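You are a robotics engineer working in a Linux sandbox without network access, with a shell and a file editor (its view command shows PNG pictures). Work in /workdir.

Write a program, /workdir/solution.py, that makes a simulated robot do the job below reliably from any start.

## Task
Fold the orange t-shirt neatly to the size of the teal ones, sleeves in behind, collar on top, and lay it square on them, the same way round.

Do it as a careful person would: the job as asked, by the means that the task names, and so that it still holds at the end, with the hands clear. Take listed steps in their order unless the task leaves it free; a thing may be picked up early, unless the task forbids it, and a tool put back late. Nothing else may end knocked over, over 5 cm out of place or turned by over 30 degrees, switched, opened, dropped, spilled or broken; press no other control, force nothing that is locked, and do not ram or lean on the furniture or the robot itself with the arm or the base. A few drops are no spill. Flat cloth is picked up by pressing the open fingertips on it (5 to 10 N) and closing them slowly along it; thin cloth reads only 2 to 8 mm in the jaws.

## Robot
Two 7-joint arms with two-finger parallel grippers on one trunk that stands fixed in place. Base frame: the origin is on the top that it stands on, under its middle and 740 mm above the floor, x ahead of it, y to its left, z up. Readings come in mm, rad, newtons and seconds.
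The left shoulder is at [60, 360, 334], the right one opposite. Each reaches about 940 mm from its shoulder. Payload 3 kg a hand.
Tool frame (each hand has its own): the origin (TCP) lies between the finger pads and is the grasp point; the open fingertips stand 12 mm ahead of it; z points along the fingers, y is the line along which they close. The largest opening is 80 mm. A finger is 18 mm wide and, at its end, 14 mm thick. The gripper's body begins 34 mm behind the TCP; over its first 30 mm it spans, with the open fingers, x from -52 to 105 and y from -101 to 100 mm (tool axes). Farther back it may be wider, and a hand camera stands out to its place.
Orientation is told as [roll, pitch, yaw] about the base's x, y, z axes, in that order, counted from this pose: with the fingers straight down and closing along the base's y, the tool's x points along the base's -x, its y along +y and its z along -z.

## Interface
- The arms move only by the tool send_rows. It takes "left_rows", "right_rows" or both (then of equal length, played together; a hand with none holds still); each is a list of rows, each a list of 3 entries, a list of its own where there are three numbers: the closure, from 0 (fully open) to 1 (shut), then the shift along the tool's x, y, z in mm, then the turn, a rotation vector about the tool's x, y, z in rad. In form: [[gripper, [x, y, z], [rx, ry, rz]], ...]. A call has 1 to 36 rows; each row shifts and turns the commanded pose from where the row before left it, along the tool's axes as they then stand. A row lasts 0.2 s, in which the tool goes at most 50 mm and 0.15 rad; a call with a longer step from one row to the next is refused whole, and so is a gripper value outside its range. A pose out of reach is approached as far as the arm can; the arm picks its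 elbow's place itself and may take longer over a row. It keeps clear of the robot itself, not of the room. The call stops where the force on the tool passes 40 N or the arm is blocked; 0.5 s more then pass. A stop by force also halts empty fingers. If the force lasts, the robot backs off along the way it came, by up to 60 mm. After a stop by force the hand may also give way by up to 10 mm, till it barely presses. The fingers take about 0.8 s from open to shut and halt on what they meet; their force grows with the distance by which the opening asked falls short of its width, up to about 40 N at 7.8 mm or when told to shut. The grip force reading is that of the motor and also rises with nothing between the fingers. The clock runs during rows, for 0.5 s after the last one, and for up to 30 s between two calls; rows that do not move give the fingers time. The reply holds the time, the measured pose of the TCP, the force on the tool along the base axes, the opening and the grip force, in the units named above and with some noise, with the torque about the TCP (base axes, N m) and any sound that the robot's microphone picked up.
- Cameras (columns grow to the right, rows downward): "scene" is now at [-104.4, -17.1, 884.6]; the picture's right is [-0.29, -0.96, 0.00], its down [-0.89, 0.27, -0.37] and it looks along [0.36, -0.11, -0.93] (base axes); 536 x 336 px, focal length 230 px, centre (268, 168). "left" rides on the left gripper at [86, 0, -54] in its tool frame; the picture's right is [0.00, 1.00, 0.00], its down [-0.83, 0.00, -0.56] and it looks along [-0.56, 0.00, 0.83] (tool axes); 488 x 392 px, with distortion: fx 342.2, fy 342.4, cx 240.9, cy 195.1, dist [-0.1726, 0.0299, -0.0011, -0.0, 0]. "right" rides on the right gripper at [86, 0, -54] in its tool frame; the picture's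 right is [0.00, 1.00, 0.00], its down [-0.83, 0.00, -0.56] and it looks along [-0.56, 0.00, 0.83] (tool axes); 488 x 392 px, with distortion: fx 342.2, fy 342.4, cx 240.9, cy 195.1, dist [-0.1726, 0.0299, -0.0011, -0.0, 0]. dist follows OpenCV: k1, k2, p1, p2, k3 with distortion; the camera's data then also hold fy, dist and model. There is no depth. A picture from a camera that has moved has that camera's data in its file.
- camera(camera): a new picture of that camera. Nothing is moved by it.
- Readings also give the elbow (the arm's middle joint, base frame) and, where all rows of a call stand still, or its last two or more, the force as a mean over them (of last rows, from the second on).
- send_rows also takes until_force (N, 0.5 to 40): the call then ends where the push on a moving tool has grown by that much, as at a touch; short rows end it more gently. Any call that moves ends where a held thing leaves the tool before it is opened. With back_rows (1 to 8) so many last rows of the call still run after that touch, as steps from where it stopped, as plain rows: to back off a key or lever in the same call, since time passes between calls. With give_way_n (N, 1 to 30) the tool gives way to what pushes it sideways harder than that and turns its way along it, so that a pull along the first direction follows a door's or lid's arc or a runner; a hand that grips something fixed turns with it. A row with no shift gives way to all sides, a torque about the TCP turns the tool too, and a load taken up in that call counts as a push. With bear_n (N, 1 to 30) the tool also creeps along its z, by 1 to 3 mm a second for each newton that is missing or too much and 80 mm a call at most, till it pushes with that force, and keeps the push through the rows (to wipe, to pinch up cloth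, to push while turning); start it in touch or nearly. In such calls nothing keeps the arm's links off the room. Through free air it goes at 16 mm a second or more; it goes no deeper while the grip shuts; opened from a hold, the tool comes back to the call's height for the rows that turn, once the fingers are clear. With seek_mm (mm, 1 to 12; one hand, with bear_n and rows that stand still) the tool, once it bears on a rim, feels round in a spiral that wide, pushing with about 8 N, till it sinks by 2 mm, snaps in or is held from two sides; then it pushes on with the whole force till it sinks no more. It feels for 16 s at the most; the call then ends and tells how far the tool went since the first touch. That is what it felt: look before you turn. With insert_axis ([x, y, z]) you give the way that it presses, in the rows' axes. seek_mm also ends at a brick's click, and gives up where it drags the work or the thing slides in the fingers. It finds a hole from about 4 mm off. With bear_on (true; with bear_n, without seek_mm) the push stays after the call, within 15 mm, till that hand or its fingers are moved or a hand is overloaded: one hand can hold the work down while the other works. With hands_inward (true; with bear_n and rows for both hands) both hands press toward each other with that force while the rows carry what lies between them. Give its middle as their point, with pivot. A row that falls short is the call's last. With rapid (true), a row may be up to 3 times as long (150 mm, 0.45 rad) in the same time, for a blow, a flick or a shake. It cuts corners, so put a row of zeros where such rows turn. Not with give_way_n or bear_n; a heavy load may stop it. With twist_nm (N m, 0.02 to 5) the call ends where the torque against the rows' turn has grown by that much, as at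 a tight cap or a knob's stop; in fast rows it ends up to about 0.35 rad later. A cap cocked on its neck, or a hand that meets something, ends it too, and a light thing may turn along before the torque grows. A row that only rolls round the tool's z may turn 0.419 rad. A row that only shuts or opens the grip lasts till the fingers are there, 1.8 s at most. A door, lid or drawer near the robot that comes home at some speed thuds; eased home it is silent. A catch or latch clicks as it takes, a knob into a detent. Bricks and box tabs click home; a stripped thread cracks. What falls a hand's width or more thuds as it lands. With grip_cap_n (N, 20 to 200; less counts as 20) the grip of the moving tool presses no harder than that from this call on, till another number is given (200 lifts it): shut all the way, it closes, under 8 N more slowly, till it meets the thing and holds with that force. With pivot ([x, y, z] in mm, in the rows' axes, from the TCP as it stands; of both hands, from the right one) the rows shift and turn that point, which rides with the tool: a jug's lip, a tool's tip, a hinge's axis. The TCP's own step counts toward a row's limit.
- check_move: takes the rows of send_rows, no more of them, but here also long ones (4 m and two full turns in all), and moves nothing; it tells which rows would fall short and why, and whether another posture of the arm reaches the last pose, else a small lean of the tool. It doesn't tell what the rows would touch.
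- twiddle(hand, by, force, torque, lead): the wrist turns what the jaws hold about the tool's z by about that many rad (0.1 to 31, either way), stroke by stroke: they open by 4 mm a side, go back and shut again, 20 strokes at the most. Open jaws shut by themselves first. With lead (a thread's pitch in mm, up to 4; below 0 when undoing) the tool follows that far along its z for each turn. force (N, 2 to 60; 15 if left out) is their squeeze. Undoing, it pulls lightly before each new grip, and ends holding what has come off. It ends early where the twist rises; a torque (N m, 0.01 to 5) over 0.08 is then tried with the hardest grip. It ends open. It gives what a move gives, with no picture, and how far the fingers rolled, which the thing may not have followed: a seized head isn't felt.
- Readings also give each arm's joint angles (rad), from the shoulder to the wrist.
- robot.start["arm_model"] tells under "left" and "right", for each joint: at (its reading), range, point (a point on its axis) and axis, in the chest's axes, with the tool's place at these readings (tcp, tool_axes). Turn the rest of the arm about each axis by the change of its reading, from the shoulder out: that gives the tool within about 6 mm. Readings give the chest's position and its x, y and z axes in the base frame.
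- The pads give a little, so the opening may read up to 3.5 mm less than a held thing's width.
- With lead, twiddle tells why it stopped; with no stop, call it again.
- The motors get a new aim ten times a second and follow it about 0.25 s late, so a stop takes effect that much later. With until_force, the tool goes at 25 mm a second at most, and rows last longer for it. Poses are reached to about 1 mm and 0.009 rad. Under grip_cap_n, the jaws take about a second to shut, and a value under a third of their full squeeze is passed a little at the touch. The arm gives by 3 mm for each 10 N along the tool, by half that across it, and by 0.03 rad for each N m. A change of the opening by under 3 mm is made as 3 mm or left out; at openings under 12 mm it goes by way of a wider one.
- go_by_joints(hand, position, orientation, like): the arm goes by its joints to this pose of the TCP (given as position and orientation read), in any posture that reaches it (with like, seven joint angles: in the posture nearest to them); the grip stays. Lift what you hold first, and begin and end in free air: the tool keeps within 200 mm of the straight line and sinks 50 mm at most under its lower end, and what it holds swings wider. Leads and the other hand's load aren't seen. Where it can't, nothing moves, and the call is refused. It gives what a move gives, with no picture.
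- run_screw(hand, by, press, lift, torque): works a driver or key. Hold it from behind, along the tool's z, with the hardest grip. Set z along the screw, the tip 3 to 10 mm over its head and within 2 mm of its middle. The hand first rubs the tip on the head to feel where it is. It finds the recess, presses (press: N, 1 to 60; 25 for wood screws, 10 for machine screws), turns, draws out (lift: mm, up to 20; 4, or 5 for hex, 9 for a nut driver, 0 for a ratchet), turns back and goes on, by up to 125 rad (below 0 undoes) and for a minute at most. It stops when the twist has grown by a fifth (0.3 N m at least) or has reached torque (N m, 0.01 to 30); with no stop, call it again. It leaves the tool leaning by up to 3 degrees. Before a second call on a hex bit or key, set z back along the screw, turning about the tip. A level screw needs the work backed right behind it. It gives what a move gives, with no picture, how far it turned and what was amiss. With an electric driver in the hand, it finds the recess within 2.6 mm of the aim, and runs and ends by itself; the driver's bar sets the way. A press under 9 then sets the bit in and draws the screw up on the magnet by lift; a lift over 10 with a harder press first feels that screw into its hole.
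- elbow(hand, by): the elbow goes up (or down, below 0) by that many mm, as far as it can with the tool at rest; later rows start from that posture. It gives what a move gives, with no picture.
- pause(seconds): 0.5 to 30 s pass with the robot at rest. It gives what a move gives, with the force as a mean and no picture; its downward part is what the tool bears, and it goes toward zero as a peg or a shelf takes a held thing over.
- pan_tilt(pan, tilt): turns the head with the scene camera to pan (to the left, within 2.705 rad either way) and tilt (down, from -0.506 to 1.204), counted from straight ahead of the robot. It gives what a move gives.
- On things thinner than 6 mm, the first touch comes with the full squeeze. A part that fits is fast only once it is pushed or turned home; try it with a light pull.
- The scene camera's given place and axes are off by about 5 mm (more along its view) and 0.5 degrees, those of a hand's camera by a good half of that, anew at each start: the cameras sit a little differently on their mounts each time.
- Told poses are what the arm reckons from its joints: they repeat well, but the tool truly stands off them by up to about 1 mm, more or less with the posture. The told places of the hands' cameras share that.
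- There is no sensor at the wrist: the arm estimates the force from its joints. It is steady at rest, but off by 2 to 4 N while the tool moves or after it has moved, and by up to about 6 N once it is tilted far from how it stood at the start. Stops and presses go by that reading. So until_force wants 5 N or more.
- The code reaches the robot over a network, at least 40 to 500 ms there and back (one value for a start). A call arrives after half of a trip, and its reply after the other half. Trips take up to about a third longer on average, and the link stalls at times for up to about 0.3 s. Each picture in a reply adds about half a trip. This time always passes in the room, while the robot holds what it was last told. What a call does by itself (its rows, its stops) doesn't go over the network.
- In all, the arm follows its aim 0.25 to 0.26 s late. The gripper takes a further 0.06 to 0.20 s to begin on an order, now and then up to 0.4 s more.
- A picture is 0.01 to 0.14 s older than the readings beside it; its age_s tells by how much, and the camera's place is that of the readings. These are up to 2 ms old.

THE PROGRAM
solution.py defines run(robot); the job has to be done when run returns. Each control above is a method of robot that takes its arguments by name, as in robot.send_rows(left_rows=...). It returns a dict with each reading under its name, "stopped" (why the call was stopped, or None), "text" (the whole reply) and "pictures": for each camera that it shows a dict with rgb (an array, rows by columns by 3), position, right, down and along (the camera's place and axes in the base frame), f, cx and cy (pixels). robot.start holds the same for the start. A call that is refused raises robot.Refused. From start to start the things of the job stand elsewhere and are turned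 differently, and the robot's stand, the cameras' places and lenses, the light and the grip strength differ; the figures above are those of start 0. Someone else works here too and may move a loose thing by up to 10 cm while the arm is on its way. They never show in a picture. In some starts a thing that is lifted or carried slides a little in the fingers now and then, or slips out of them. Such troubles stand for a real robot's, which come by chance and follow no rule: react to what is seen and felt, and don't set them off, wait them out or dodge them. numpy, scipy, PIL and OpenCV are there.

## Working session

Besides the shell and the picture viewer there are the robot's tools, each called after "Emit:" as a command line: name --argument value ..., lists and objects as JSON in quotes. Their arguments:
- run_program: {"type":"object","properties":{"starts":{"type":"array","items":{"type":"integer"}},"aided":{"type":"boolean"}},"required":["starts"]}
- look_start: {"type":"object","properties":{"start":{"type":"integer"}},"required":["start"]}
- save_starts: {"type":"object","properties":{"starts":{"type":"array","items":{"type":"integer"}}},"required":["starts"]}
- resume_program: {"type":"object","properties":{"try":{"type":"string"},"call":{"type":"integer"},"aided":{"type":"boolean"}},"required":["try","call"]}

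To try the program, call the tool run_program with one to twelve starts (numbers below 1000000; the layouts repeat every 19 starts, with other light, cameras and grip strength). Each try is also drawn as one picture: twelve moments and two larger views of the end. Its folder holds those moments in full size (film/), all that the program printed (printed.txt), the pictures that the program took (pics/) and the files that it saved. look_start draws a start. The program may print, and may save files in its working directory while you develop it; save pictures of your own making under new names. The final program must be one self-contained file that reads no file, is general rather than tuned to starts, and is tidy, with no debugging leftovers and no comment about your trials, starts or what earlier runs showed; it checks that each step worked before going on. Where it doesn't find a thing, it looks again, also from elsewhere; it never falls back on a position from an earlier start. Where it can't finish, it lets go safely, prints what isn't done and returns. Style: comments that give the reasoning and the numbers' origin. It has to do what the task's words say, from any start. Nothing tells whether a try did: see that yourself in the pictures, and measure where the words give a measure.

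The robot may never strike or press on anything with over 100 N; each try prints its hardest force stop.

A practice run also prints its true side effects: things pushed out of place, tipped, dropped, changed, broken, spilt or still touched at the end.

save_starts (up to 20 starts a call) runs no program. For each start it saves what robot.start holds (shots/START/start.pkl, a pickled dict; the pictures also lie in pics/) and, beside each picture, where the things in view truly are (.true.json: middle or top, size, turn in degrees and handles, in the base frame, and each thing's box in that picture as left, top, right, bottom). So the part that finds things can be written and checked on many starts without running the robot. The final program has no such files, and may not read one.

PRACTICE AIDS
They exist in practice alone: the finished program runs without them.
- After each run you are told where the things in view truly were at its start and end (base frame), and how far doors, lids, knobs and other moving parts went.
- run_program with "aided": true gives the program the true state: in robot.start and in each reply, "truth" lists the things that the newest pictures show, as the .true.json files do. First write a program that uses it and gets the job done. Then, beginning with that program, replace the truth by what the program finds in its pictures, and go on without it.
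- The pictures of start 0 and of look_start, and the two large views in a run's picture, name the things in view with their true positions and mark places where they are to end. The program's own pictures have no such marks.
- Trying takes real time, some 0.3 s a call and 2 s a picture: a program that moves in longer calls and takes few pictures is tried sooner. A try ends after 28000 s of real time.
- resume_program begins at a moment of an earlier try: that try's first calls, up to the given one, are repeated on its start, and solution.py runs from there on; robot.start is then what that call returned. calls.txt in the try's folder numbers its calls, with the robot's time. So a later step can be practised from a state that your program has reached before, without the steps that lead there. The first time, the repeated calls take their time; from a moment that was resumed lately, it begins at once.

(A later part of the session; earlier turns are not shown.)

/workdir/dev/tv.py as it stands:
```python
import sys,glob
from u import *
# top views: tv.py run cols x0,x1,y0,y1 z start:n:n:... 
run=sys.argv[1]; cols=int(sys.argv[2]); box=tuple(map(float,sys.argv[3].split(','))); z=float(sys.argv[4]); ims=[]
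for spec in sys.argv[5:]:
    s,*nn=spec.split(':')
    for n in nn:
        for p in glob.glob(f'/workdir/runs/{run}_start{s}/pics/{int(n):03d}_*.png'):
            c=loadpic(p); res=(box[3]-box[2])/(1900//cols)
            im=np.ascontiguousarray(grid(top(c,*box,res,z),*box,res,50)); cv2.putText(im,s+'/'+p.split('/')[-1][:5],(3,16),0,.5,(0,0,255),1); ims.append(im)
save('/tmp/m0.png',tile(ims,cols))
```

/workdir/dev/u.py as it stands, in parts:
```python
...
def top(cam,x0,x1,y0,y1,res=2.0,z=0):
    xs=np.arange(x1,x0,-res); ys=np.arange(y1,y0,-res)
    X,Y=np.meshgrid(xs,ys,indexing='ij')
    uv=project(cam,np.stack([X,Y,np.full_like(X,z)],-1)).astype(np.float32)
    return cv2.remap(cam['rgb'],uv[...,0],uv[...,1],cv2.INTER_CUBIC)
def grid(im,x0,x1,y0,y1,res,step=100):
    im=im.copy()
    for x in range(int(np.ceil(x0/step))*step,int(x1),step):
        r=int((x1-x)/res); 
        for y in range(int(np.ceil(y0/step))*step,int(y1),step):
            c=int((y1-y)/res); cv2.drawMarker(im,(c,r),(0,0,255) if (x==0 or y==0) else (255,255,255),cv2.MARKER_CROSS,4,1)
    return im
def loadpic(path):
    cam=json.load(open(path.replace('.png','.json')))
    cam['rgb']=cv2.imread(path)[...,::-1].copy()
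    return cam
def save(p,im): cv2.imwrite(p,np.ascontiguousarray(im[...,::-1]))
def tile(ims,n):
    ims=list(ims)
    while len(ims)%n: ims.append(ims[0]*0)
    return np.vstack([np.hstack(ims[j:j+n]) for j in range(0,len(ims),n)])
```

```bash
cd /workdir/runs; ls -d 06[0-2]*; for d in 062_start*; do s=${d#*start}; l=$((s%19)); if [ $l = 14 -o $l = 17 -o $l = 15 -o $l = 7 -o $l = 3 -o $l = 13 ]; then echo "=== $s layout $l"; grep -vE "^(pic|  teal|SHUT)" $d/log.txt | awk '/== sleeves/{f=1} /== beside/{f=0} f||/^edge/' | cut -c1-200 | head -30; fi; done
```

```text
060_start1
060_start10
060_start18
060_start2
060_start6
060_start8
061_start1
061_start10
061_start18
061_start2
061_start6
061_start8
062_start38
062_start39
062_start40
062_start41
062_start43
062_start44
062_start46
062_start48
062_start50
062_start52
062_start53
062_start55
=== 41 layout 3
edge 492.0 True -100.0 [283.44789631 494.95550175]
== sleeves
pile [283.45 494.96  -0.52] goal [430.   170.85   0.  ] 216.0 178.0
route 1253 [('left', 0, 0.45, 160, [421.94, 414.83, -0.52]), ('left', 3, 0.3, 253, [365.68, 168.42, 0.08]), ('right', 0, 0.45, 64, [430.0, 170.85, -0.0])]
jump t=181.8 r=1261 r [ 440 -480  320] F1 g64.4 u-143 q[-0.3 -0.5 -0.   2.5 -0.   1.1 -0.8] 
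jump t=184.7 r=1264 l [162 591 120] F-0 g64.1 u-39 q[-1.1 -0.2 -0.3  2.9  0.4  0.9 -2.1] 
send t=186.8 r=1267 l [162 590   4] F-0 g80.0 u38 q[-0.9  0.3 -0.3  2.9  1.4  0.5 -3.1] 
send t=190.5 r=1274 l [328 494   4] F-1 g80.0 u64 q[-0.6  0.3  0.1  2.8  2.   0.4 -3. ] 
send t=192.6 r=1276 l [306 506 125] F-0 g80.0 u-56 q[-0.9 -0.2  0.2  2.9  0.6  0.8 -1.6] 
jump t=195.8 r=1280 l [526 430 400] F-0 g80.0 u34 q[-0.2  0.1  0.   1.7 -0.   1.9  0. ] 
pile [ 4.3046e+02  4.2543e+02 -3.0000e-01] goal [430.   170.85   0.  ] 216.0 178.0
route 681 [('left', 3, 0.45, 125, [420.53, 300.76, 0.15]), ('left', 3, 0.45, 130, [430.0, 170.85, -0.0])]
jump t=200.9 r=1287 l [449 560 120] F-0 g80.0 u39 q[-0.8  0.2  0.2  2.3  0.3  1.  -2.7] 
send t=202.9 r=1290 l [450 560   5] F-0 g80.0 u104 q[-0.7  0.5  0.2  2.3  0.3  0.7 -2.7] 
send t=206.1 r=1297 l [385 399   5] F-1 g80.0 u67 q[-0.8  0.4  0.6  2.7  1.1  0.3 -2.7] 
send t=208.0 r=1300 l [380 423 125] F-2 g80.0 u-49 q[-0.8 -0.2  0.5  2.8  0.8  0.7 -2.5] 
jump t=212.5 r=1305 l [525 300 400] F0 g80.0 u32 q[0.1 0.1 0.  1.7 0.1 1.9 0.1] 
pile [4.2768e+02 3.1229e+02 2.1000e-01] goal [430.   170.85   0.  ] 216.0 179.0
route 557 [('left', 2, 0.45, 13, [415.09, 309.55, 0.21]), ('left', 3, 0.45, 139, [430.0, 170.85, -0.0])]
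jump t=215.2 r=1310 l [577 345 120] F1 g80.0 u127 q[-0.1  0.4  0.1  2.   0.1  1.2  0.2] 
send t=217.2 r=1313 l [577 345   5] F2 g80.0 u189 q[-0.1  0.7  0.1  1.9  0.1  1.   0.2] 
send t=218.6 r=1314 l [533 335   4] F1 g80.0 u167 q[-0.1  0.6  0.1  2.1  0.1  0.9  0.2] 
send t=220.4 r=1316 l [557 341 125] F-1 g80.0 u110 q[-0.1  0.4  0.1  2.   0.1  1.2  0.2] 
jump t=222.5 r=1318 l [520 309 400] F-0 g80.0 u25 q[-0.   0.1  0.1  1.7  0.   1.9  0.1] 
pile [4.2276e+02 3.1114e+02 2.3000e-01] goal [430.   170.85   0.  ] 215.0 179.0
route 347 [('left', 3, 0.45, 140, [435.84, 171.4, -0.04])]
jump t=227.4 r=1324 l [404 444 120] F-1 g80.0 u-39 q[ 0.1 -0.1 -0.5  2.8  0.7  0.6 -2.3] 
send t=229.4 r=1327 l [404 444   4] F2 g80.0 u107 q[ 0.2  0.4 -0.5  2.6  1.3  0.6 -2.9] 
send t=232.7 r=1334 l [452 272   5] F0 g80.0 u104 q[ 0.4  0.4 -0.2  2.5  1.3  0.6 -2.7] 
send t=234.5 r=1337 l [453 298 125] F-1 g80.0 u-13 q[ 0.4 -0.  -0.4  2.7  0.8  0.6 -2.3] 
=== 52 layout 14
edge 393.0 True -34.4 [ 85.31214699 584.34688234]
== sleeves
pile [ 8.5310e+01  5.8435e+02 -3.3000e-01] goal [331.   193.87   0.  ] 216.0 177.0
route 1348 [('left', 0, 0.3, 256, [336.61, 537.94, -0.03]), ('left', 3, 0.45, 344, [331.0, 193.87, -0.0])]
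jump t=192.6 r=1105 r [ 440 -481  320] F-0 g63.6 u-143 q[-0.3 -0.5 -0.   2.5 -0.   1.1 -0.8] 
jump t=196.2 r=1109 l [-56 645 119] F-0 g64.4 u6 q[-1.9 -0.2 -0.2  2.9  0.3  0.7 -2.6] 
send t=198.0 r=1111 l [-56 645   5] F1 g80.0 u-32 q[-1.8  0.3 -0.1  2.8  0.7  0.4 -3. ] 
send t=202.8 r=1119 l [216 554   5] F2 g80.0 u8 q[-1.4  0.3  0.5  2.8  2.3  0.2 -3.3] 
send t=205.7 r=1123 l [192 554  97] F1 g80.0 u-131 q[-2.4  0.6  1.3  2.6  2.6 -0.6 -3.6]  left hand out of reach, approached as far as the arm can: row 6 (row 6: joint 6, 7 at its end (1 is at the sho
jump t=211.6 r=1128 l [425 595 400] F0 g80.0 u-5 q[-0.8  0.   0.3  1.8 -0.   1.9  0. ] 
pile [3.4190e+02 5.3861e+02 1.4000e-01] goal [331.   193.87   0.  ] 214.0 177.0
route 795 [('left', 2, 0.45, 35, [307.12, 533.7, 0.14]), ('left', 3, 0.45, 341, [331.0, 193.87, -0.0])]
jump t=214.2 r=1131 l [493 560 120] F1 g80.0 u92 q[-0.3  0.3 -0.   2.1 -0.1  1.1 -0.2] 
send t=216.1 r=1134 l [494 560   4] F2 g80.0 u159 q[-0.3  0.6 -0.1  2.1 -0.1  0.9 -0.2] 
send t=217.7 r=1136 l [427 551   5] F0 g80.0 u128 q[-0.4  0.5 -0.1  2.3 -0.1  0.8 -0.2] 
send t=219.5 r=1138 l [451 554 124] F1 g80.0 u61 q[-0.3  0.2 -0.1  2.3 -0.1  1.1 -0.2] 
jump t=221.6 r=1140 l [393 594 400] F1 g80.0 u-28 q[-0.4 -0.1 -0.2  1.9 -0.   1.9  0. ] 
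pile [3.1527e+02 5.3441e+02 1.7000e-01] goal [331.   193.87   0.  ] 214.0 177.0
route 542 [('left', 3, 0.45, 341, [337.16, 194.26, -0.04])]
jump t=226.8 r=1146 l [297 667 120] F-0 g80.0 u1 q[-1.2  0.1  0.2  2.5  0.3  0.9 -2.7] 
send t=228.7 r=1149 l [296 667   5] F-0 g80.0 u34 q[-1.2  0.4  0.2  2.5  0.3  0.6 -2.7] 
send t=232.5 r=1155 l [332 466   5] F0 g80.0 u35 q[-1.1  0.3  0.6  2.8  0.7  0.3 -2.7] stopped in row 16 (left hand): the force on the tool passed its limit at 40 N (the reading
send t=234.3 r=1157 l [334 490 125] F1 g80.0 u-37 q[-1.1 -0.2  0.5  2.8  0.7  0.8 -2.7] 
jump t=239.3 r=1161 l [443 194 401] F0 g80.0 u-27 q[ 0.3 -0.1  0.   1.9  0.2  1.9  0.3] 
jump t=241.4 r=1164 l [441 368 400] F-2 g80.0 u-53 q[-0.  -0.1 -0.   2.  -0.   1.9  0. ] 
pile [3.3433e+02 3.6799e+02 1.2000e-01] goal [331.   193.87   0.  ] 213.0 178.0
route 375 [('left', 3, 0.45, 174, [340.98, 194.25, -0.04])]
jump t=246.3 r=1169 l [324 502 119] F0 g80.0 u-65 q[-0.3 -0.2 -0.4  2.9  0.5  0.7 -2.5] 
send t=248.6 r=1171 l [324 502   6] F3 g80.0 u81 q[-0.3  0.3 -0.3  2.7  1.1  0.6 -3. ] stopped in row 4 (left hand): the force on the tool passed its limit at 40 N (the readings
send t=250.3 r=1173 l [325 527 124] F-1 g80.0 u-57 q[-0.3 -0.2 -0.4  2.8  0.4  0.8 -2.5] 
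=== 53 layout 15
edge 396.0 True -36.800000000000004 [171.70245053 539.43317235]
== sleeves
pile [ 1.7170e+02  5.3943e+02 -1.3000e-01] goal [334.   169.03   0.  ] 214.0 177.0
route 1605 [('left', 0, 0.3, 160, [330.36, 518.75, -0.13]), ('left', 1, 0.45, 56, [334.0, 574.83, -0.0]), ('left', 3, 0.45, 406, [334.0, 169.03, -0.0])]
jump t=159.2 r=1000 r [ 440 -480  320] F0 g64.5 u-143 q[-0.3 -0.5 -0.   2.5 -0.   1.1 -0.8] 
jump t=162.7 r=1003 l [ 23 581 120] F2 g63.7 u7 q[-1.8 -0.2 -0.1  2.9  0.2  1.  -2.1] 
CANT left hand would fall short: row 3, 4, 5, 6, 7, 8, 9, 10, 11 (row 3: joint 1, 4 at its end (1 is at the shoulder); short by 14.0 mm and 0.087 rad; another posture of the arm reaches the last pose)
jump t=167.8 r=1010 l [ 23 581 119] F1 g63.7 u9 q[-1.8 -0.2 -0.   2.9  0.2  1.   1. ] 
CANT left hand would fall short: row 3, 4, 5, 6, 7, 8, 9, 10, 11 (row 3: joint 1, 4 at its end (1 is at the shoulder); short by 14.0 mm and 0.087 rad; another posture of the arm reaches the last pose)
pile [ 1.7170e+02  5.3943e+02 -1.3000e-01] goal [334.   169.03   0.  ] 214.0 177.0
TROUBLE there is no way to slide the pile
=== 55 layout 17
edge 443.0 True -74.4 [247.85820595 574.00080425]
== sleeves
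pile [ 2.4786e+02  5.7400e+02 -1.0000e-02] goal [381.   163.17   0.  ] 214.0 178.0
route 1160 [('left', 0, 0.45, 134, [382.16, 573.24, -0.01]), ('left', 3, 0.45, 410, [381.0, 163.17, -0.0])]
jump t=168.9 r=1066 r [ 441 -480  320] F0 g63.8 u-143 q[-0.3 -0.5 -0.   2.5 -0.   1.1 -0.8] 
jump t=171.8 r=1069 l [ 95 597 120] F-1 g63.6 u-11 q[-1.6 -0.2 -0.1  2.9  0.4  1.  -1.9] 
send t=174.8 r=1073 l [ 96 597   5] F-1 g79.6 u-140 q[-2.7  0.5  1.   2.9  1.4  0.  -3.1] 
send t=177.8 r=1077 l [261 596   5] F-2 g79.6 u-18 q[-1.6  0.4  0.7  2.7  2.2  0.2 -3.3] 
send t=179.9 r=1080 l [235 596 125] F-1 g79.6 u39 q[-2.  -0.4  1.   2.9  0.8  0.9 -1.7] 
jump t=183.0 r=1082 l [470 631 400] F1 g79.6 u45 q[-0.6  0.2  0.   1.6 -0.   2.   0. ] 
pile [3.9001e+02 5.8475e+02 2.1000e-01] goal [381.   163.17   0.  ] 215.0 177.0
route 842 [('left', 3, 0.45, 91, [395.61, 494.26, -0.09]), ('left', 3, 0.45, 331, [381.0, 163.17, -0.0])]
jump t=185.7 r=1086 l [381 720 120] F1 g79.6 u34 q[-1.1  0.3  0.1  2.2  0.3  1.   0.6] 
send t=187.2 r=1087 l [382 720   5] F-0 g79.6 u73 q[-1.1  0.6  0.1  2.2  0.4  0.8  0.5] 
send t=189.9 r=1091 l [425 595   5] F0 g79.6 u82 q[-0.9  0.5  0.2  2.3  0.3  0.7  0.5] 
send t=191.5 r=1093 l [427 619 125] F-0 g79.6 u32 q[-0.9  0.2  0.2  2.3  0.3  1.   0.5] 
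jump t=193.6 r=1094 l [493 533 400] F1 g79.6 u26 q[-0.4  0.1  0.   1.7  0.   1.9  0. ] 
pile [ 3.9587e+02  5.0109e+02 -3.0000e-02] goal [381.   163.17   0.  ] 214.0 178.0
route 538 [('left', 3, 0.45, 338, [390.15, 163.01, -0.0])]
jump t=198.3 r=1101 l [400 635 120] F0 g79.6 u34 q[-0.8  0.2  0.1  2.4  0.4  1.  -2.7] 
send t=199.9 r=1103 l [400 635   5] F-0 g79.6 u90 q[-0.8  0.5  0.1  2.3  0.4  0.7 -2.7] 
send t=205.8 r=1113 l [389 265   6] F1 g79.6 u103 q[-0.6  0.4  0.8  2.7  1.3  0.1 -2.7] 
send t=207.6 r=1116 l [388 291 126] F1 g79.6 u-64 q[-0.6 -0.2  0.7  2.8  1.   0.7 -2.3] 
jump t=211.9 r=1122 l [495 163 400] F1 g79.6 u32 q[0.2 0.1 0.2 1.7 0.2 1.9 0.4] 
pile [3.8690e+02 1.6877e+02 3.0000e-02] goal [381.   163.17   0.  ] 214.0 180.0
edges [ 35. -11.  24. -11.] (None, None)
```

```bash
cd /workdir; python -c "
import pickle,glob
p=sorted(glob.glob('shots/*/start.pkl'))[0]
s=pickle.load(open(p,'rb')); import pprint; pprint.pprint(s['arm_model']['left']); print([k for k in s])
"; cat dev/pl.py
```

```text
{'at': [0.24784, 0.34278, 0.07819, 1.77483, -0.03002, 1.02398, 0.33894],
 'axis': [[0.0, 0.0, -1.0],
          [0.2452, 0.9695, 0.0],
          [-0.3259, 0.0824, -0.9418],
          [0.3158, 0.9485, -0.0262],
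          [-0.8066, 0.2829, 0.519],
          [0.3306, 0.9438, -0.0005],
          [-0.0009, 0.0009, 1.0]],
 'point': [[60.0, 360.0, 0.0],
           [60.0, 360.0, 0.0],
           [163.0, 334.0, 297.7],
           [236.5, 308.7, 270.0],
           [587.4, 188.3, 141.2],
           [587.4, 188.3, 141.2],
           [670.6, 159.1, 34.3]],
 'range': [[-2.86234, 2.86234],
           [-1.72788, 1.72788],
           [-2.86234, 2.86234],
           [0.10472, 3.03687],
           [-2.86234, 2.86234],
           [-0.57596, 3.12414],
           [-3.64774, 2.07694]],
 'slides': [False, False, False, False, False, False, False],
 'tcp': [670.7, 159.0, -65.7],
 'tool_axes': [[-1.0, -0.0019, -0.0009],
               [-0.0019, 1.0, -0.0009],
               [0.0009, -0.0009, -1.0]]}
['stopped', 'text', 'time', 'left_position', 'left_orientation', 'left_ft_force', 'left_wrist_torque', 'left_finger_gap', 'left_gripper_force', 'left_joint angles', 'left_elbow', 'right_position', 'right_orientation', 'right_ft_force', 'right_wrist_torque', 'right_finger_gap', 'right_gripper_force', 'right_joint angles', 'right_elbow', 'chest position', 'chest axes', 'head pan, tilt', 'pictures', 'arm_model']
import sys,time; sys.path.insert(0,'/workdir/src')
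import core; from core import *
core.log=lambda *a: print('   ',*a)
L={0:(290,264,88,496),1:(289,472,93,493),2:(292,431,91,488),3:(282,493,60,496),5:(335,328,100,490),6:(290,408,101,442),7:(135,570,62,346),8:(276,472,82,490),9:(312,253,89,494),10:(274,495,87,447),11:(306,483,102,489),12:(215,160,67,399),13:(300,484,68,487),14:(81,586,71,396),15:(167,544,82,396),16:(281,409,108,494),17:(242,575,89,445),18:(286,403,92,440),4:(170,-167,-99,501)}
for k,(x,y,yaw,E) in L.items():
    if len(sys.argv)>1 and str(k) not in sys.argv[1].split(','): continue
    t=Table(None); t.edge=E; t.free_edge=k!=4; t.wall=605 if k==4 else np.inf; s=Sliding(None,t)
    core.VARIANT=["C"]; sd=np.sign(y); t.home=vec(x,y,np.radians(yaw-90)); lane=-sd*np.interp(E,[346,396,445,490],[0,40,80,100]); W=vec(min(t.farthest_pile()-4,int(sys.argv[2]) if len(sys.argv)>2 else 380),lane+sd*226,-.03*sd); H=t.home
    strip=np.array([(x,lane+sd*v) for x in np.arange(E-320,E-50,10) for v in(-105,105)])
    print(k,H.round(2),W)
    for a,b,l,ob in ((H,W,vec(22,17,.18),np.vstack([FEET,strip])),(W,H,vec(18,18,.2),FEET)):
        t0=time.time()
        try: s.plan(a,b,l,ob,[])
        except Trouble as e: print('    ',e)
        if time.time()-t0>2: print('    %.1fs'%(time.time()-t0))
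```

```bash
cd /workdir/runs; for s in 63 65 67 68; do echo "=== $s"; grep -vE "^(pic|  teal|SHUT)" 063_start$s/log.txt | awk '/== beside/{f=1} /== folded/{f=0} f||/^edge/' | cut -c1-210 | head -44; done; echo; for d in 063_start*; do echo $d $(grep -E "^edge " $d/log.txt | head -1| cut -c1-12) $(grep -oE "u-[0-9]+" $d/log.txt | sort -t- -k2 -n | tail -3); done
```

```text
=== 63
edge 444.0 True -75.2 [293.62096971 406.54184248]
edge variant 6 ['D']
== beside
jump t=186.0 r=1179 l [440 480 320] F0 g80.1 u-143 q[-0.3 -0.5 -0.   2.5 -0.   1.1 -0.8] 
head error [0.15851901 5.18164985] 38392.0
jump t=188.8 r=1182 r [374 -75 440] F0 g63.9 u-33 q[ 0.8 -0.1 -0.2  1.9  0.3  1.9  0.6] 
collar [389.83619048 -66.09324144] 0.019997333973150636 1.2323155424344157 (None, None)
jump t=192.9 r=1187 r [ 357 -222  140] F1 g63.9 u-73 q[ 0.7 -0.3 -0.4  2.9  0.5  0.6 -1.7] 
jump t=195.6 r=1189 l [352  -2 130] F-1 g80.1 u10 q[ 0.9  0.1  0.   2.5 -0.   0.5 -0.7] 
send t=196.8 r=1192 l [351  -2  75] F3 g80.1 u40 q[ 0.9  0.2  0.   2.5 -0.   0.4 -0.6] 
send t=197.8 r=1197 l [352  -2  15] F1 g74.1 u74 q[ 0.9  0.4  0.   2.5 -0.   0.2 -0.6] 
send t=199.2 r=1206 l [352  -3   4] F10 g74.1 u82 q[ 0.9  0.5  0.   2.5 -0.   0.2 -0.6] 
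send t=201.8 r=1252 l [352  -3   5] F7 g5.4 u82 q[ 0.9  0.5  0.   2.5 -0.   0.2 -0.6] 
send t=203.4 r=1269 l [351  -5  36] F-0 g5.1 u127 q[ 0.2  0.5  0.6  2.6  0.1 -0.1 -1. ] 
send t=204.6 r=1281 r [ 354 -132   75] F0 g63.9 u5 q[ 1.   0.1 -0.3  2.8  1.2  0.3 -2. ] 
send t=205.6 r=1289 r [ 353 -132   20] F1 g73.8 u45 q[ 1.   0.3 -0.2  2.7  1.5  0.4 -2.3] 
send t=207.0 r=1301 r [ 354 -132    6] F2 g73.8 u55 q[ 0.9  0.4 -0.2  2.6  1.6  0.4 -2.4] 
send t=208.0 r=1310 r [ 354 -132    6] F6 g73.8 u55 q[ 0.9  0.4 -0.2  2.6  1.6  0.4 -2.4] 
send t=213.5 r=1369 r [ 354 -131    6] F8 g7.5 u55 q[ 0.9  0.4 -0.2  2.6  1.6  0.4 -2.4] 
send t=217.8 r=1418 l [271  -1 500] F-2 g5.1 u-247 q[-0.  -0.8  0.6  2.2  0.8  1.5 -1.1] r [ 271 -131  500] F-0 g6.6 u-209 q[ 0.7 -0.9  0.   2.4  0.3  1.4 -0.9] 
send t=220.8 r=1447 l [182 236 482] F0 g5.1 u-298 q[ 0.  -1.1  0.2  2.5  0.4  2.  -1.4] r [172 108 482] F1 g6.6 u-121 q[ 0.8 -0.5  0.3  2.3  0.6  1.1 -0.5] 
send t=223.6 r=1473 l [397 219 276] F0 g5.1 u-133 q[-0.1 -0.4  0.3  2.6  0.4  1.2 -1.6] r [386  90 276] F1 g6.6 u-12 q[ 0.7 -0.   0.2  2.3  0.7  0.8 -1.1] 
send t=225.3 r=1488 l [486 212 197] F3 g5.1 u-5 q[-0.1  0.   0.3  2.4  0.3  1.  -1.6] r [476  83 196] F1 g6.6 u63 q[ 0.6  0.3  0.1  2.1  0.7  0.7 -1.3] 
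lower half 7 [-67. 106.]
send t=230.1 r=1527 l [180 216 482] F0 g5.1 u-296 q[ 0.1 -1.1  0.2  2.5  0.4  2.  -1.4] r [169  88 481] F1 g6.6 u-134 q[ 0.8 -0.6  0.3  2.3  0.6  1.1 -0.6] 
send t=232.9 r=1548 l [394 199 277] F2 g5.1 u-132 q[-0.1 -0.4  0.4  2.5  0.4  1.2 -1.6] r [384  70 277] F0 g6.6 u-23 q[ 0.7 -0.1  0.1  2.3  0.7  0.8 -1.1] 
send t=234.7 r=1562 l [477 192 197] F2 g5.1 u-9 q[-0.1  0.   0.4  2.4  0.3  1.  -1.5] r [467  64 197] F1 g6.6 u50 q[ 0.6  0.2  0.1  2.2  0.8  0.7 -1.3] 
lower half 2 [-93.  92.]
send t=235.7 r=1571 l [482 192 197] F2 g5.1 u-5 q[-0.1  0.   0.4  2.4  0.3  1.  -1.5] r [472  63 197] F0 g6.6 u52 q[ 0.6  0.2  0.1  2.1  0.7  0.7 -1.3] 
lower half 2 [-93.  92.]
send t=237.9 r=1590 l [345 213 154] F2 g5.1 u-80 q[-0.1 -0.2  0.4  2.8  0.5  0.9 -1.6] r [335  84 154] F1 g6.6 u30 q[ 0.7  0.2  0.2  2.4  1.   0.6 -1.3] 
send t=239.7 r=1606 l [261 230  74] F2 g5.1 u-20 q[-0.  -0.   0.4  2.9  0.5  0.8 -1.7] r [251 101  75] F2 g6.6 u66 q[ 0.8  0.3  0.4  2.4  1.4  0.4 -1.6] 
send t=241.3 r=1623 l [240 232  78] F1 g55.8 u-42 q[-0.  -0.1  0.4  3.   0.6  0.8 -1.7] r [229 103  78] F-0 g56.4 u60 q[ 0.8  0.3  0.4  2.4  1.4  0.3 -1.6] 
send t=243.0 r=1638 l [199 235  78] F3 g56.1 u-109 q[-0.6 -0.4  1.2  3.   1.   1.  -1.9] r [184 106  79] F0 g56.4 u51 q[ 0.9  0.3  0.5  2.5  1.6  0.3 -1.7]  left hand out of reach, approached as far as the arm 
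send t=244.7 r=1650 l [199 260 188] F4 g55.8 u-157 q[-0.7 -0.7  1.   2.9  0.6  1.7 -1.9] r [184  81 188] F0 g56.4 u-36 q[ 0.8 -0.1  0.4  2.7  1.2  0.5 -1.2] 
jump t=248.1 r=1655 r [ 440 -479  320] F-1 g56.4 u-144 q[-0.3 -0.5 -0.   2.5 -0.   1.1 -0.8] 
jump t=251.9 r=1659 l [407 162 400] F0 g55.8 u-46 q[ 0.5 -0.1 -0.1  2.   0.2  1.8  0.4] 
edges [  9. -20.   4.  12.] (array([303.84684685, 144.05405405]), array([ 0.9772523 , -0.21208005]))
=== 65
edge 498.0 True -100.0 [278.82416846 471.86645063]
edge variant 8 ['D']
== beside
jump t=199.1 r=1205 l [440 480 320] F0 g79.9 u-143 q[-0.3 -0.5 -0.   2.5 -0.   1.1 -0.8] 
head error [-5.32195991 -7.14251251] 38808.0
jump t=201.9 r=1209 r [ 428 -100  440] F0 g63.6 u-6 q[0.3 0.  0.2 1.7 0.3 1.9 0.5] 
collar [446.81772006 -92.22545455] 0.019997333973150636 1.4512737980973263 (None, None)
jump t=206.2 r=1214 r [ 413 -248  140] F1 g63.6 u-56 q[ 0.7 -0.2 -0.4  2.8  0.6  0.5 -1.9] 
jump t=208.9 r=1217 l [408 -28 130] F0 g79.9 u39 q[ 0.8  0.2  0.   2.3 -0.   0.6 -0.7] 
send t=210.2 r=1221 l [409 -28  75] F0 g79.9 u66 q[ 0.8  0.4  0.   2.3 -0.   0.5 -0.7] 
send t=211.2 r=1234 l [409 -28  15] F1 g73.9 u97 q[ 0.8  0.5  0.   2.3 -0.   0.3 -0.7] 
send t=212.7 r=1257 l [409 -29   4] F7 g74.2 u104 q[ 0.8  0.5  0.   2.3 -0.   0.3 -0.7] 
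send t=215.9 r=1287 l [409 -30   4] F9 g4.6 u103 q[ 0.8  0.5  0.   2.3 -0.   0.3 -0.7] 
send t=217.6 r=1301 l [408 -31  37] F-0 g4.6 u139 q[ 0.3  0.5  0.5  2.4  0.2  0.  -1.1] 
send t=218.9 r=1312 r [ 411 -158   75] F-0 g63.6 u20 q[ 0.9  0.2 -0.3  2.7  1.2  0.4 -2.1] 
send t=220.0 r=1321 r [ 411 -158   18] F-1 g73.7 u67 q[ 0.8  0.4 -0.2  2.6  1.5  0.4 -2.4] 
send t=221.4 r=1334 r [ 411 -158    8] F11 g73.9 u71 q[ 0.8  0.4 -0.3  2.5  1.5  0.4 -2.4] 
send t=223.9 r=1357 r [ 412 -157    8] F12 g8.4 u71 q[ 0.8  0.4 -0.3  2.5  1.5  0.4 -2.5] 
send t=227.9 r=1406 l [328 -28 500] F-0 g4.6 u-172 q[ 0.2 -0.5  0.6  2.1  0.6  1.3 -1. ] r [ 327 -157  500] F-1 g7.4 u-198 q[ 0.6 -0.8 -0.1  2.4  0.2  1.4 -1. ] 
send t=232.2 r=1451 l [213 245 497] F-1 g4.6 u-276 q[ 0.2 -1.   0.1  2.4  0.3  2.  -1.3] r [192 114 500] F-1 g7.4 u-110 q[ 0.8 -0.5  0.3  2.2  0.6  1.1 -0.5] stopped in row 13 (left hand): the arm was blocked (
TROUBLE stopped in row 13 (left hand): the arm was blocked (upper arm on something outside); the commanded pose is now the measured one
=== 67
edge 446.0 True -76.80000000000001 [273.10543191 491.05605959]
edge variant 10 ['C']
== beside
jump t=234.8 r=1194 l [440 480 320] F-2 g80.0 u-143 q[-0.3 -0.5 -0.   2.5 -0.   1.1 -0.8] 
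head error [2.23445816 1.37485376] 37512.0
jump t=238.1 r=1199 r [376 -76 440] F1 g49.9 u-33 q[ 0.8 -0.1 -0.2  1.9  0.3  1.9  0.6] 
collar [425.12307692 -61.65985976] 0.019997333973150636 2.9610209398444716 (None, None)
jump t=242.7 r=1205 r [ 392 -217  139] F-1 g49.9 u-60 q[ 0.8 -0.2 -0.4  2.9  0.6  0.4 -1.8] 
jump t=245.5 r=1207 l [386   2 130] F-0 g80.0 u21 q[ 0.8  0.1  0.   2.5 -0.   0.5 -0.7] 
send t=247.1 r=1210 l [387   3  75] F1 g80.0 u51 q[ 0.8  0.3  0.   2.4 -0.   0.4 -0.7] 
send t=248.5 r=1213 l [387   3  15] F-2 g74.1 u86 q[ 0.8  0.5  0.   2.4 -0.   0.3 -0.7] 
send t=250.0 r=1224 l [387   2   4] F9 g74.1 u94 q[ 0.8  0.5  0.   2.4 -0.   0.3 -0.7] 
send t=255.8 r=1293 l [387   1   4] F9 g7.1 u93 q[ 0.8  0.5  0.   2.4 -0.   0.2 -0.7] 
send t=257.6 r=1308 l [387  -1  37] F-2 g6.2 u134 q[ 0.2  0.5  0.6  2.5  0.2 -0.  -1.1] 
send t=259.7 r=1326 r [ 389 -128   75] F-2 g49.9 u15 q[ 1.   0.1 -0.3  2.7  1.2  0.3 -2.1] 
send t=261.0 r=1335 r [ 389 -128   18] F-2 g74.1 u54 q[ 1.   0.4 -0.3  2.6  1.6  0.3 -2.4] 
send t=262.6 r=1346 r [ 390 -128    9] F13 g74.1 u61 q[ 0.9  0.4 -0.3  2.6  1.6  0.4 -2.4] 
send t=265.8 r=1383 r [ 390 -128    9] F13 g6.8 u61 q[ 0.9  0.4 -0.3  2.6  1.6  0.3 -2.5] 
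send t=270.8 r=1437 l [307   3 500] F-2 g6.2 u-224 q[-0.  -0.7  0.6  2.2  0.7  1.4 -1.1] r [ 306 -126  500] F-2 g6.5 u-185 q[ 0.7 -0.8 -0.1  2.4  0.2  1.4 -0.9] 
send t=273.9 r=1467 l [254 230 482] F1 g6.2 u-268 q[-0.1 -1.   0.2  2.4  0.4  1.9 -1.4] r [263 100 482] F1 g6.5 u-77 q[ 0.9 -0.4  0.1  2.1  0.5  1.2 -0.8] 
send t=277.9 r=1497 l [468 243 277] F-1 g6.2 u-75 q[-0.1 -0.2  0.3  2.4  0.3  1.2 -1.5] r [477 114 278] F-1 g6.5 u45 q[ 0.8  0.2 -0.   1.9  0.6  1.  -1.2] 
send t=279.8 r=1513 l [559 249 197] F2 g6.2 u44 q[-0.1  0.2  0.3  2.2  0.2  1.  -1.5] r [566 119 197] F-2 g6.5 u118 q[ 0.7  0.6 -0.1  1.6  0.7  1.  -1.3] 
lower half -12 [-78. 110.]
send t=285.8 r=1560 l [255 213 482] F-1 g6.2 u-266 q[-0.  -0.9  0.2  2.4  0.4  1.9 -1.3] r [263  85 482] F-1 g6.5 u-85 q[ 0.9 -0.4  0.1  2.2  0.5  1.2 -0.8] 
send t=288.7 r=1580 l [469 227 276] F-0 g6.2 u-72 q[-0.2 -0.2  0.4  2.4  0.4  1.2 -1.5] r [478  98 277] F-1 g6.5 u40 q[ 0.8  0.2 -0.1  2.   0.6  1.  -1.2] 
send t=290.7 r=1595 l [559 232 196] F0 g6.2 u48 q[-0.2  0.2  0.3  2.2  0.2  1.  -1.4] r [567 104 197] F1 g6.5 u113 q[ 0.7  0.5 -0.1  1.7  0.7  1.  -1.4] 
lower half -19 [-96. 107.]
send t=295.9 r=1636 l [254 209 481] F-1 g6.2 u-276 q[-0.1 -1.   0.2  2.5  0.6  1.9 -1.1] r [263  81 482] F-1 g6.5 u-109 q[ 0.8 -0.5  0.1  2.3  0.7  1.  -0.6] 
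send t=298.9 r=1657 l [469 222 276] F-1 g6.2 u-76 q[-0.2 -0.2  0.4  2.4  0.6  1.2 -1.3] r [477  93 277] F-3 g6.5 u32 q[ 0.7  0.2 -0.1  2.   0.9  0.9 -1.2] 
send t=300.8 r=1673 l [559 228 196] F1 g6.2 u49 q[-0.2  0.2  0.4  2.2  0.2  1.  -1.4] r [568  99 197] F-1 g6.5 u116 q[ 0.7  0.5 -0.1  1.7  0.7  1.  -1.4] 
lower half -19 [-91. 101.]
send t=302.5 r=1686 l [586 230 197] F-0 g6.2 u71 q[-0.2  0.3  0.4  2.1  0.2  1.  -1.4] r [594 101 197] F-0 g6.5 u129 q[ 0.7  0.6 -0.1  1.6  0.7  1.1 -1.4] 
lower half -7 [-91. 102.]
send t=305.4 r=1711 l [419 229 154] F-1 g6.2 u-24 q[-0.2 -0.   0.4  2.6  0.4  0.9 -1.5] r [426 100 154] F-2 g6.5 u69 q[ 0.8  0.4  0.   2.1  0.8  0.8 -1.4] 
send t=309.7 r=1750 l [334 234  74] F-0 g6.2 u-3 q[ 1.7 -0.2 -1.4  2.9  0.2  0.4 -1.4] r [342 105  74] F-0 g6.5 u71 q[ 0.9  0.4  0.2  2.3  1.4  0.1 -1.9] 
send t=312.1 r=1772 l [312 233  78] F-0 g56.4 u-18 q[ 1.5 -0.2 -1.2  3.   0.1  0.4 -1.3] r [321 104  78] F-1 g56.4 u66 q[ 0.9  0.4  0.3  2.3  1.5  0.1 -2. ] 
send t=313.6 r=1784 l [294 231  77] F-2 g56.4 u-31 q[ 1.3 -0.2 -0.9  3.   0.3  0.4 -1.4] r [290 102  78] F-1 g56.4 u62 q[ 0.9  0.4  0.3  2.3  1.6  0.  -2.1]  left hand out of reach, approached as far as the arm
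send t=316.1 r=1801 l [294 257 188] F-1 g56.4 u-147 q[ 0.3 -0.5 -0.1  2.9  0.3  1.1 -1.4] r [290  77 188] F-2 g56.4 u-15 q[ 0.9 -0.   0.2  2.6  0.9  0.2 -1.4] 
jump t=319.2 r=1806 r [ 440 -480  320] F-2 g56.4 u-144 q[-0.3 -0.5 -0.   2.5 -0.   1.1 -0.8] 
jump t=322.5 r=1809 l [485 173 400] F-3 g56.4 u18 q[0.2 0.1 0.1 1.7 0.2 1.9 0.3] 
edges [ -6. -14.  15.  14.] (array([415.79190751, 157.98843931]), array([0.99513518, 0.09851891]))
=== 68
edge 494.0 True -100.0 [312.38873884 478.65767423]
edge variant 11 ['B']
== beside
jump t=232.2 r=1152 l [440 480 321] F2 g79.8 u-143 q[-0.3 -0.5 -0.   2.5 -0.   1.1 -0.8] 
head error [-3.81039579 -5.64423019] 36952.0
jump t=235.8 r=1156 r [ 424 -100  440] F0 g63.4 u-11 q[ 0.4 -0.   0.1  1.8  0.3  1.9  0.5] 
collar [460.49894837 -88.84815472] 1.1102230246251565e-16 1.242834256085124 (None, None)
jump t=240.9 r=1161 r [ 423 -244  140] F1 g63.4 u-48 q[ 0.7 -0.2 -0.4  2.8  0.6  0.5 -1.9] 
jump t=243.9 r=1164 l [423 -24 130] F2 g79.8 u44 q[ 0.8  0.2  0.   2.3 -0.   0.6 -0.8] 
send t=245.9 r=1167 l [424 -24  75] F0 g79.8 u72 q[ 0.8  0.4  0.   2.3 -0.   0.5 -0.8] 
send t=247.3 r=1170 l [424 -24  15] F-0 g73.6 u103 q[ 0.8  0.5  0.   2.3 -0.   0.4 -0.7] 
send t=249.1 r=1178 l [424 -24   4] F8 g74.1 u109 q[ 0.8  0.6  0.   2.2 -0.   0.3 -0.7] 
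send t=252.0 r=1223 l [425 -25   5] F8 g5.7 u107 q[ 0.8  0.6  0.   2.2 -0.   0.3 -0.7] 
send t=254.0 r=1242 l [423 -26  36] F2 g5.5 u143 q[ 0.3  0.5  0.5  2.4  0.2  0.1 -1.1] 
send t=255.6 r=1253 r [ 423 -153   75] F0 g63.4 u27 q[ 0.8  0.2 -0.3  2.6  1.1  0.4 -2.1] 
send t=256.9 r=1262 r [ 424 -154   18] F0 g73.6 u70 q[ 0.8  0.4 -0.2  2.5  1.5  0.4 -2.4] 
send t=258.7 r=1275 r [ 424 -153    6] F9 g73.6 u78 q[ 0.8  0.4 -0.2  2.5  1.5  0.4 -2.4] 
send t=262.2 r=1303 r [ 424 -153    7] F9 g7.0 u79 q[ 0.8  0.4 -0.2  2.5  1.5  0.4 -2.4] 
send t=266.6 r=1347 l [343 -23 500] F-1 g5.5 u-162 q[ 0.2 -0.5  0.5  2.1  0.5  1.3 -1. ] r [ 343 -153  500] F-0 g6.2 u-188 q[ 0.6 -0.8 -0.1  2.4  0.2  1.4 -1. ] 
send t=270.5 r=1389 l [264 240 483] F2 g5.5 u-259 q[ 0.1 -0.9  0.1  2.4  0.3  1.8 -1.3] r [272 110 483] F-0 g6.2 u-74 q[ 0.8 -0.3  0.1  2.1  0.5  1.2 -0.8] 
send t=274.4 r=1430 l [478 252 278] F2 g5.5 u-65 q[ 0.1 -0.2  0.1  2.4  0.3  1.2 -1.5] r [486 123 278] F-1 g6.2 u56 q[ 0.7  0.3  0.   1.9  0.6  1.  -1.2] 
send t=276.8 r=1448 l [568 257 198] F0 g5.5 u49 q[ 0.   0.2  0.1  2.1  0.3  1.  -1.5] r [576 128 198] F0 g6.2 u130 q[ 0.7  0.6 -0.   1.6  0.6  1.  -1.3] 
lower half 0 [-96.  58.]
send t=278.7 r=1464 l [575 257 198] F2 g5.5 u55 q[ 0.   0.2  0.1  2.1  0.3  1.  -1.5] r [584 129 198] F-0 g6.2 u136 q[ 0.7  0.6 -0.   1.5  0.6  1.  -1.3] 
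lower half 0 [-96.  57.]
send t=282.8 r=1498 l [428 249 155] F0 g5.5 u-19 q[ 0.1 -0.   0.1  2.6  0.3  0.9 -1.5] r [436 120 154] F-1 g6.2 u81 q[ 0.8  0.4  0.   2.   0.8  0.8 -1.3] 
send t=286.7 r=1532 l [344 243  74] F1 g5.5 u-8 q[ 1.6 -0.1 -1.4  2.9  0.4  0.4 -1.6] r [353 114  74] F0 g6.2 u89 q[ 0.8  0.5  0.4  2.3  1.3  0.  -1.9] 
send t=289.8 r=1559 l [323 242  79] F-2 g55.6 u-22 q[ 1.4 -0.2 -1.1  3.   0.2  0.4 -1.4] r [331 114  78] F0 g56.4 u85 q[ 0.8  0.4  0.4  2.3  1.4  0.  -1.9] 
send t=292.9 r=1568 l [322 267 189] F0 g55.6 u-138 q[ 0.8 -0.6 -0.7  2.9 -0.2  0.9 -1.1] r [331  88 188] F-2 g56.4 u-2 q[ 0.9  0.   0.2  2.5  0.9  0.2 -1.4] 
jump t=296.2 r=1571 r [ 440 -480  320] F-1 g56.4 u-143 q[-0.3 -0.5 -0.   2.5 -0.   1.1 -0.8] 
jump t=299.4 r=1573 l [496 181 400] F1 g55.6 u25 q[0.2 0.1 0.1 1.7 0.2 1.9 0.3] 
edges [ -6. -11.  -2.   3.] (array([427.23958333, 177.39583333]), array([0.99540897, 0.09571304]))

063_start57 edge 490.0 T u-143 u-143 u-143
063_start58 edge 493.0 T u-143 u-144 u-169
063_start59 edge 497.0 T u-143 u-143 u-143
063_start60 edge 494.0 T u-143 u-143 u-143
063_start62 edge 493.0 T u-208 u-256 u-257
063_start63 edge 444.0 T u-247 u-296 u-298
063_start65 edge 498.0 T u-172 u-198 u-276
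063_start66 edge 488.0 T u-143 u-143 u-143
063_start67 edge 446.0 T u-266 u-268 u-276
063_start68 edge 494.0 T u-162 u-188 u-259
063_start72 edge 398.0 T u-144 u-144 u-144
063_start74 edge 451.0 T u-143 u-143 u-144
```

```bash
cd /workdir/dev; python tv.py 063 3 130,450,0,320 62 63:163; cp /tmp/m0.png /tmp/a.png; ls /workdir/runs/063_start63/film /workdir/runs/063_start63/pics | tail -50 | tr '\n' ' '
```

```text
069_right.json 069_right.png 074_left.json 074_left.png 081_right.json 081_right.png 083_right.json 083_right.png 090_right.json 090_right.png 093_right.json 093_right.png 100_left.json 100_left.png 102_left.json 102_left.png 108_right.json 108_right.png 112_left.json 112_left.png 120_left.json 120_left.png 122_scene.json 122_scene.png 124_right.json 124_right.png 127_left.json 127_left.png 145_scene.json 145_scene.png 149_scene.json 149_scene.png 151_scene.json 151_scene.png 154_scene.json 154_scene.png 155_right.json 155_right.png 157_right.json 157_right.png 159_right.json 159_right.png 163_left.json 163_left.png 171_left.json 171_left.png 179_left.json 179_left.png 187_left.json 187_left.png 
```

View /workdir/runs/063_start63/film.png

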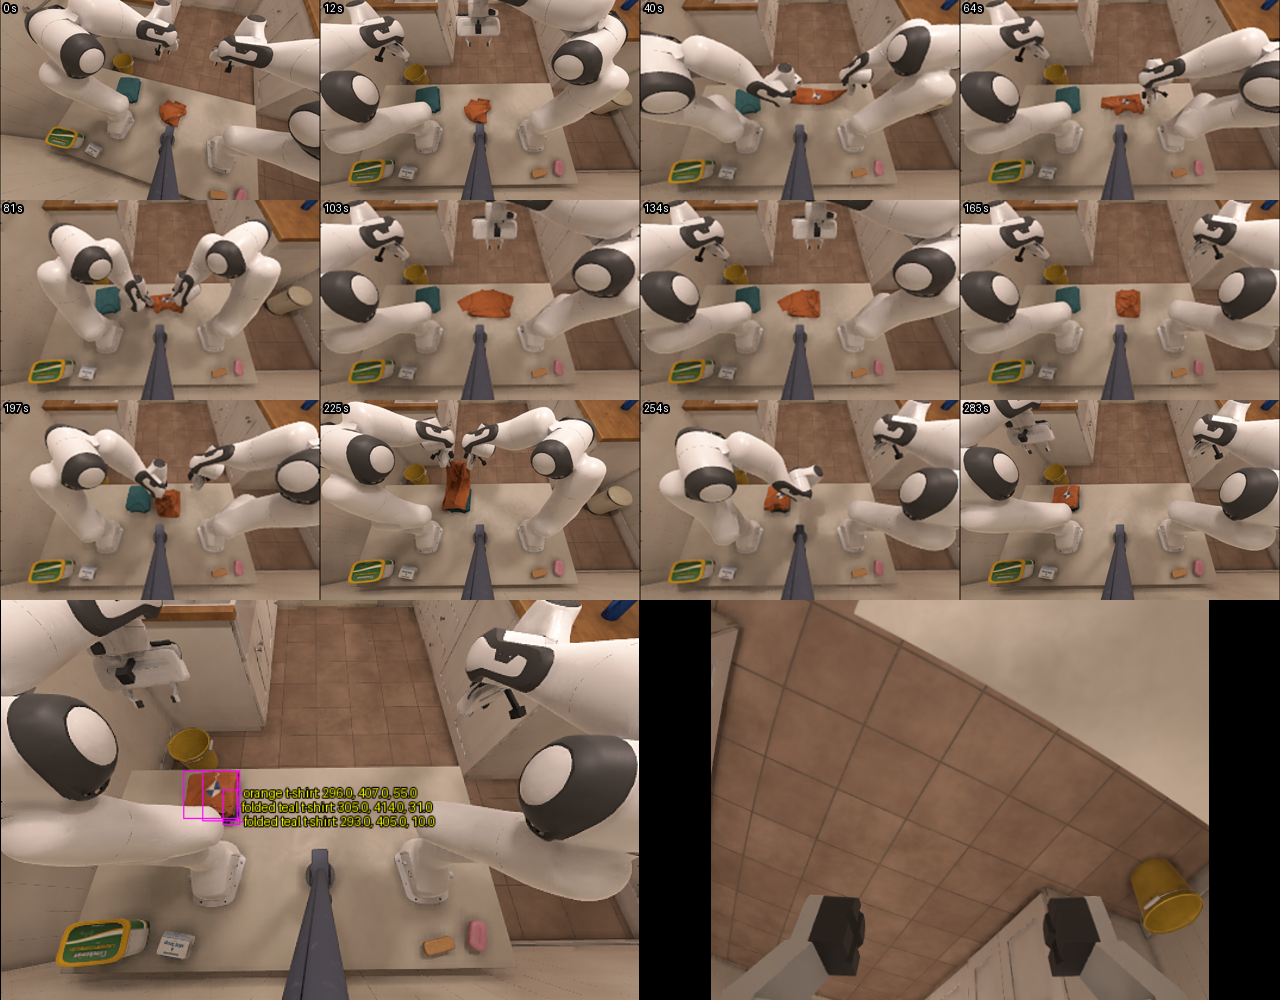

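```bash
cd /workdir/dev; python - <<'EOF'
from u import *
import glob
ims=[]
for n,box in ((163,(130,450,0,320)),(187,(140,460,250,570))):
    c=loadpic(f'/workdir/runs/063_start63/pics/{n:03d}_left.png'); res=320/630
    ims.append(np.ascontiguousarray(grid(top(c,*box,res,62),*box,res,50)))
c=loadpic('/workdir/runs/063_start63/pics/112_left.png'); box=(140,460,250,570)
ims.append(np.ascontiguousarray(grid(top(c,*box,res,36),*box,res,50)))
for n in (155,157,159):
    ims.append(cv2.resize(loadpic(f'/workdir/runs/063_start63/pics/{n:03d}_right.png')['rgb'],ims[0].shape[1::-1]))
save('/tmp/m0.png',tile(ims,3))
EOF
```

```text
(no output)
```

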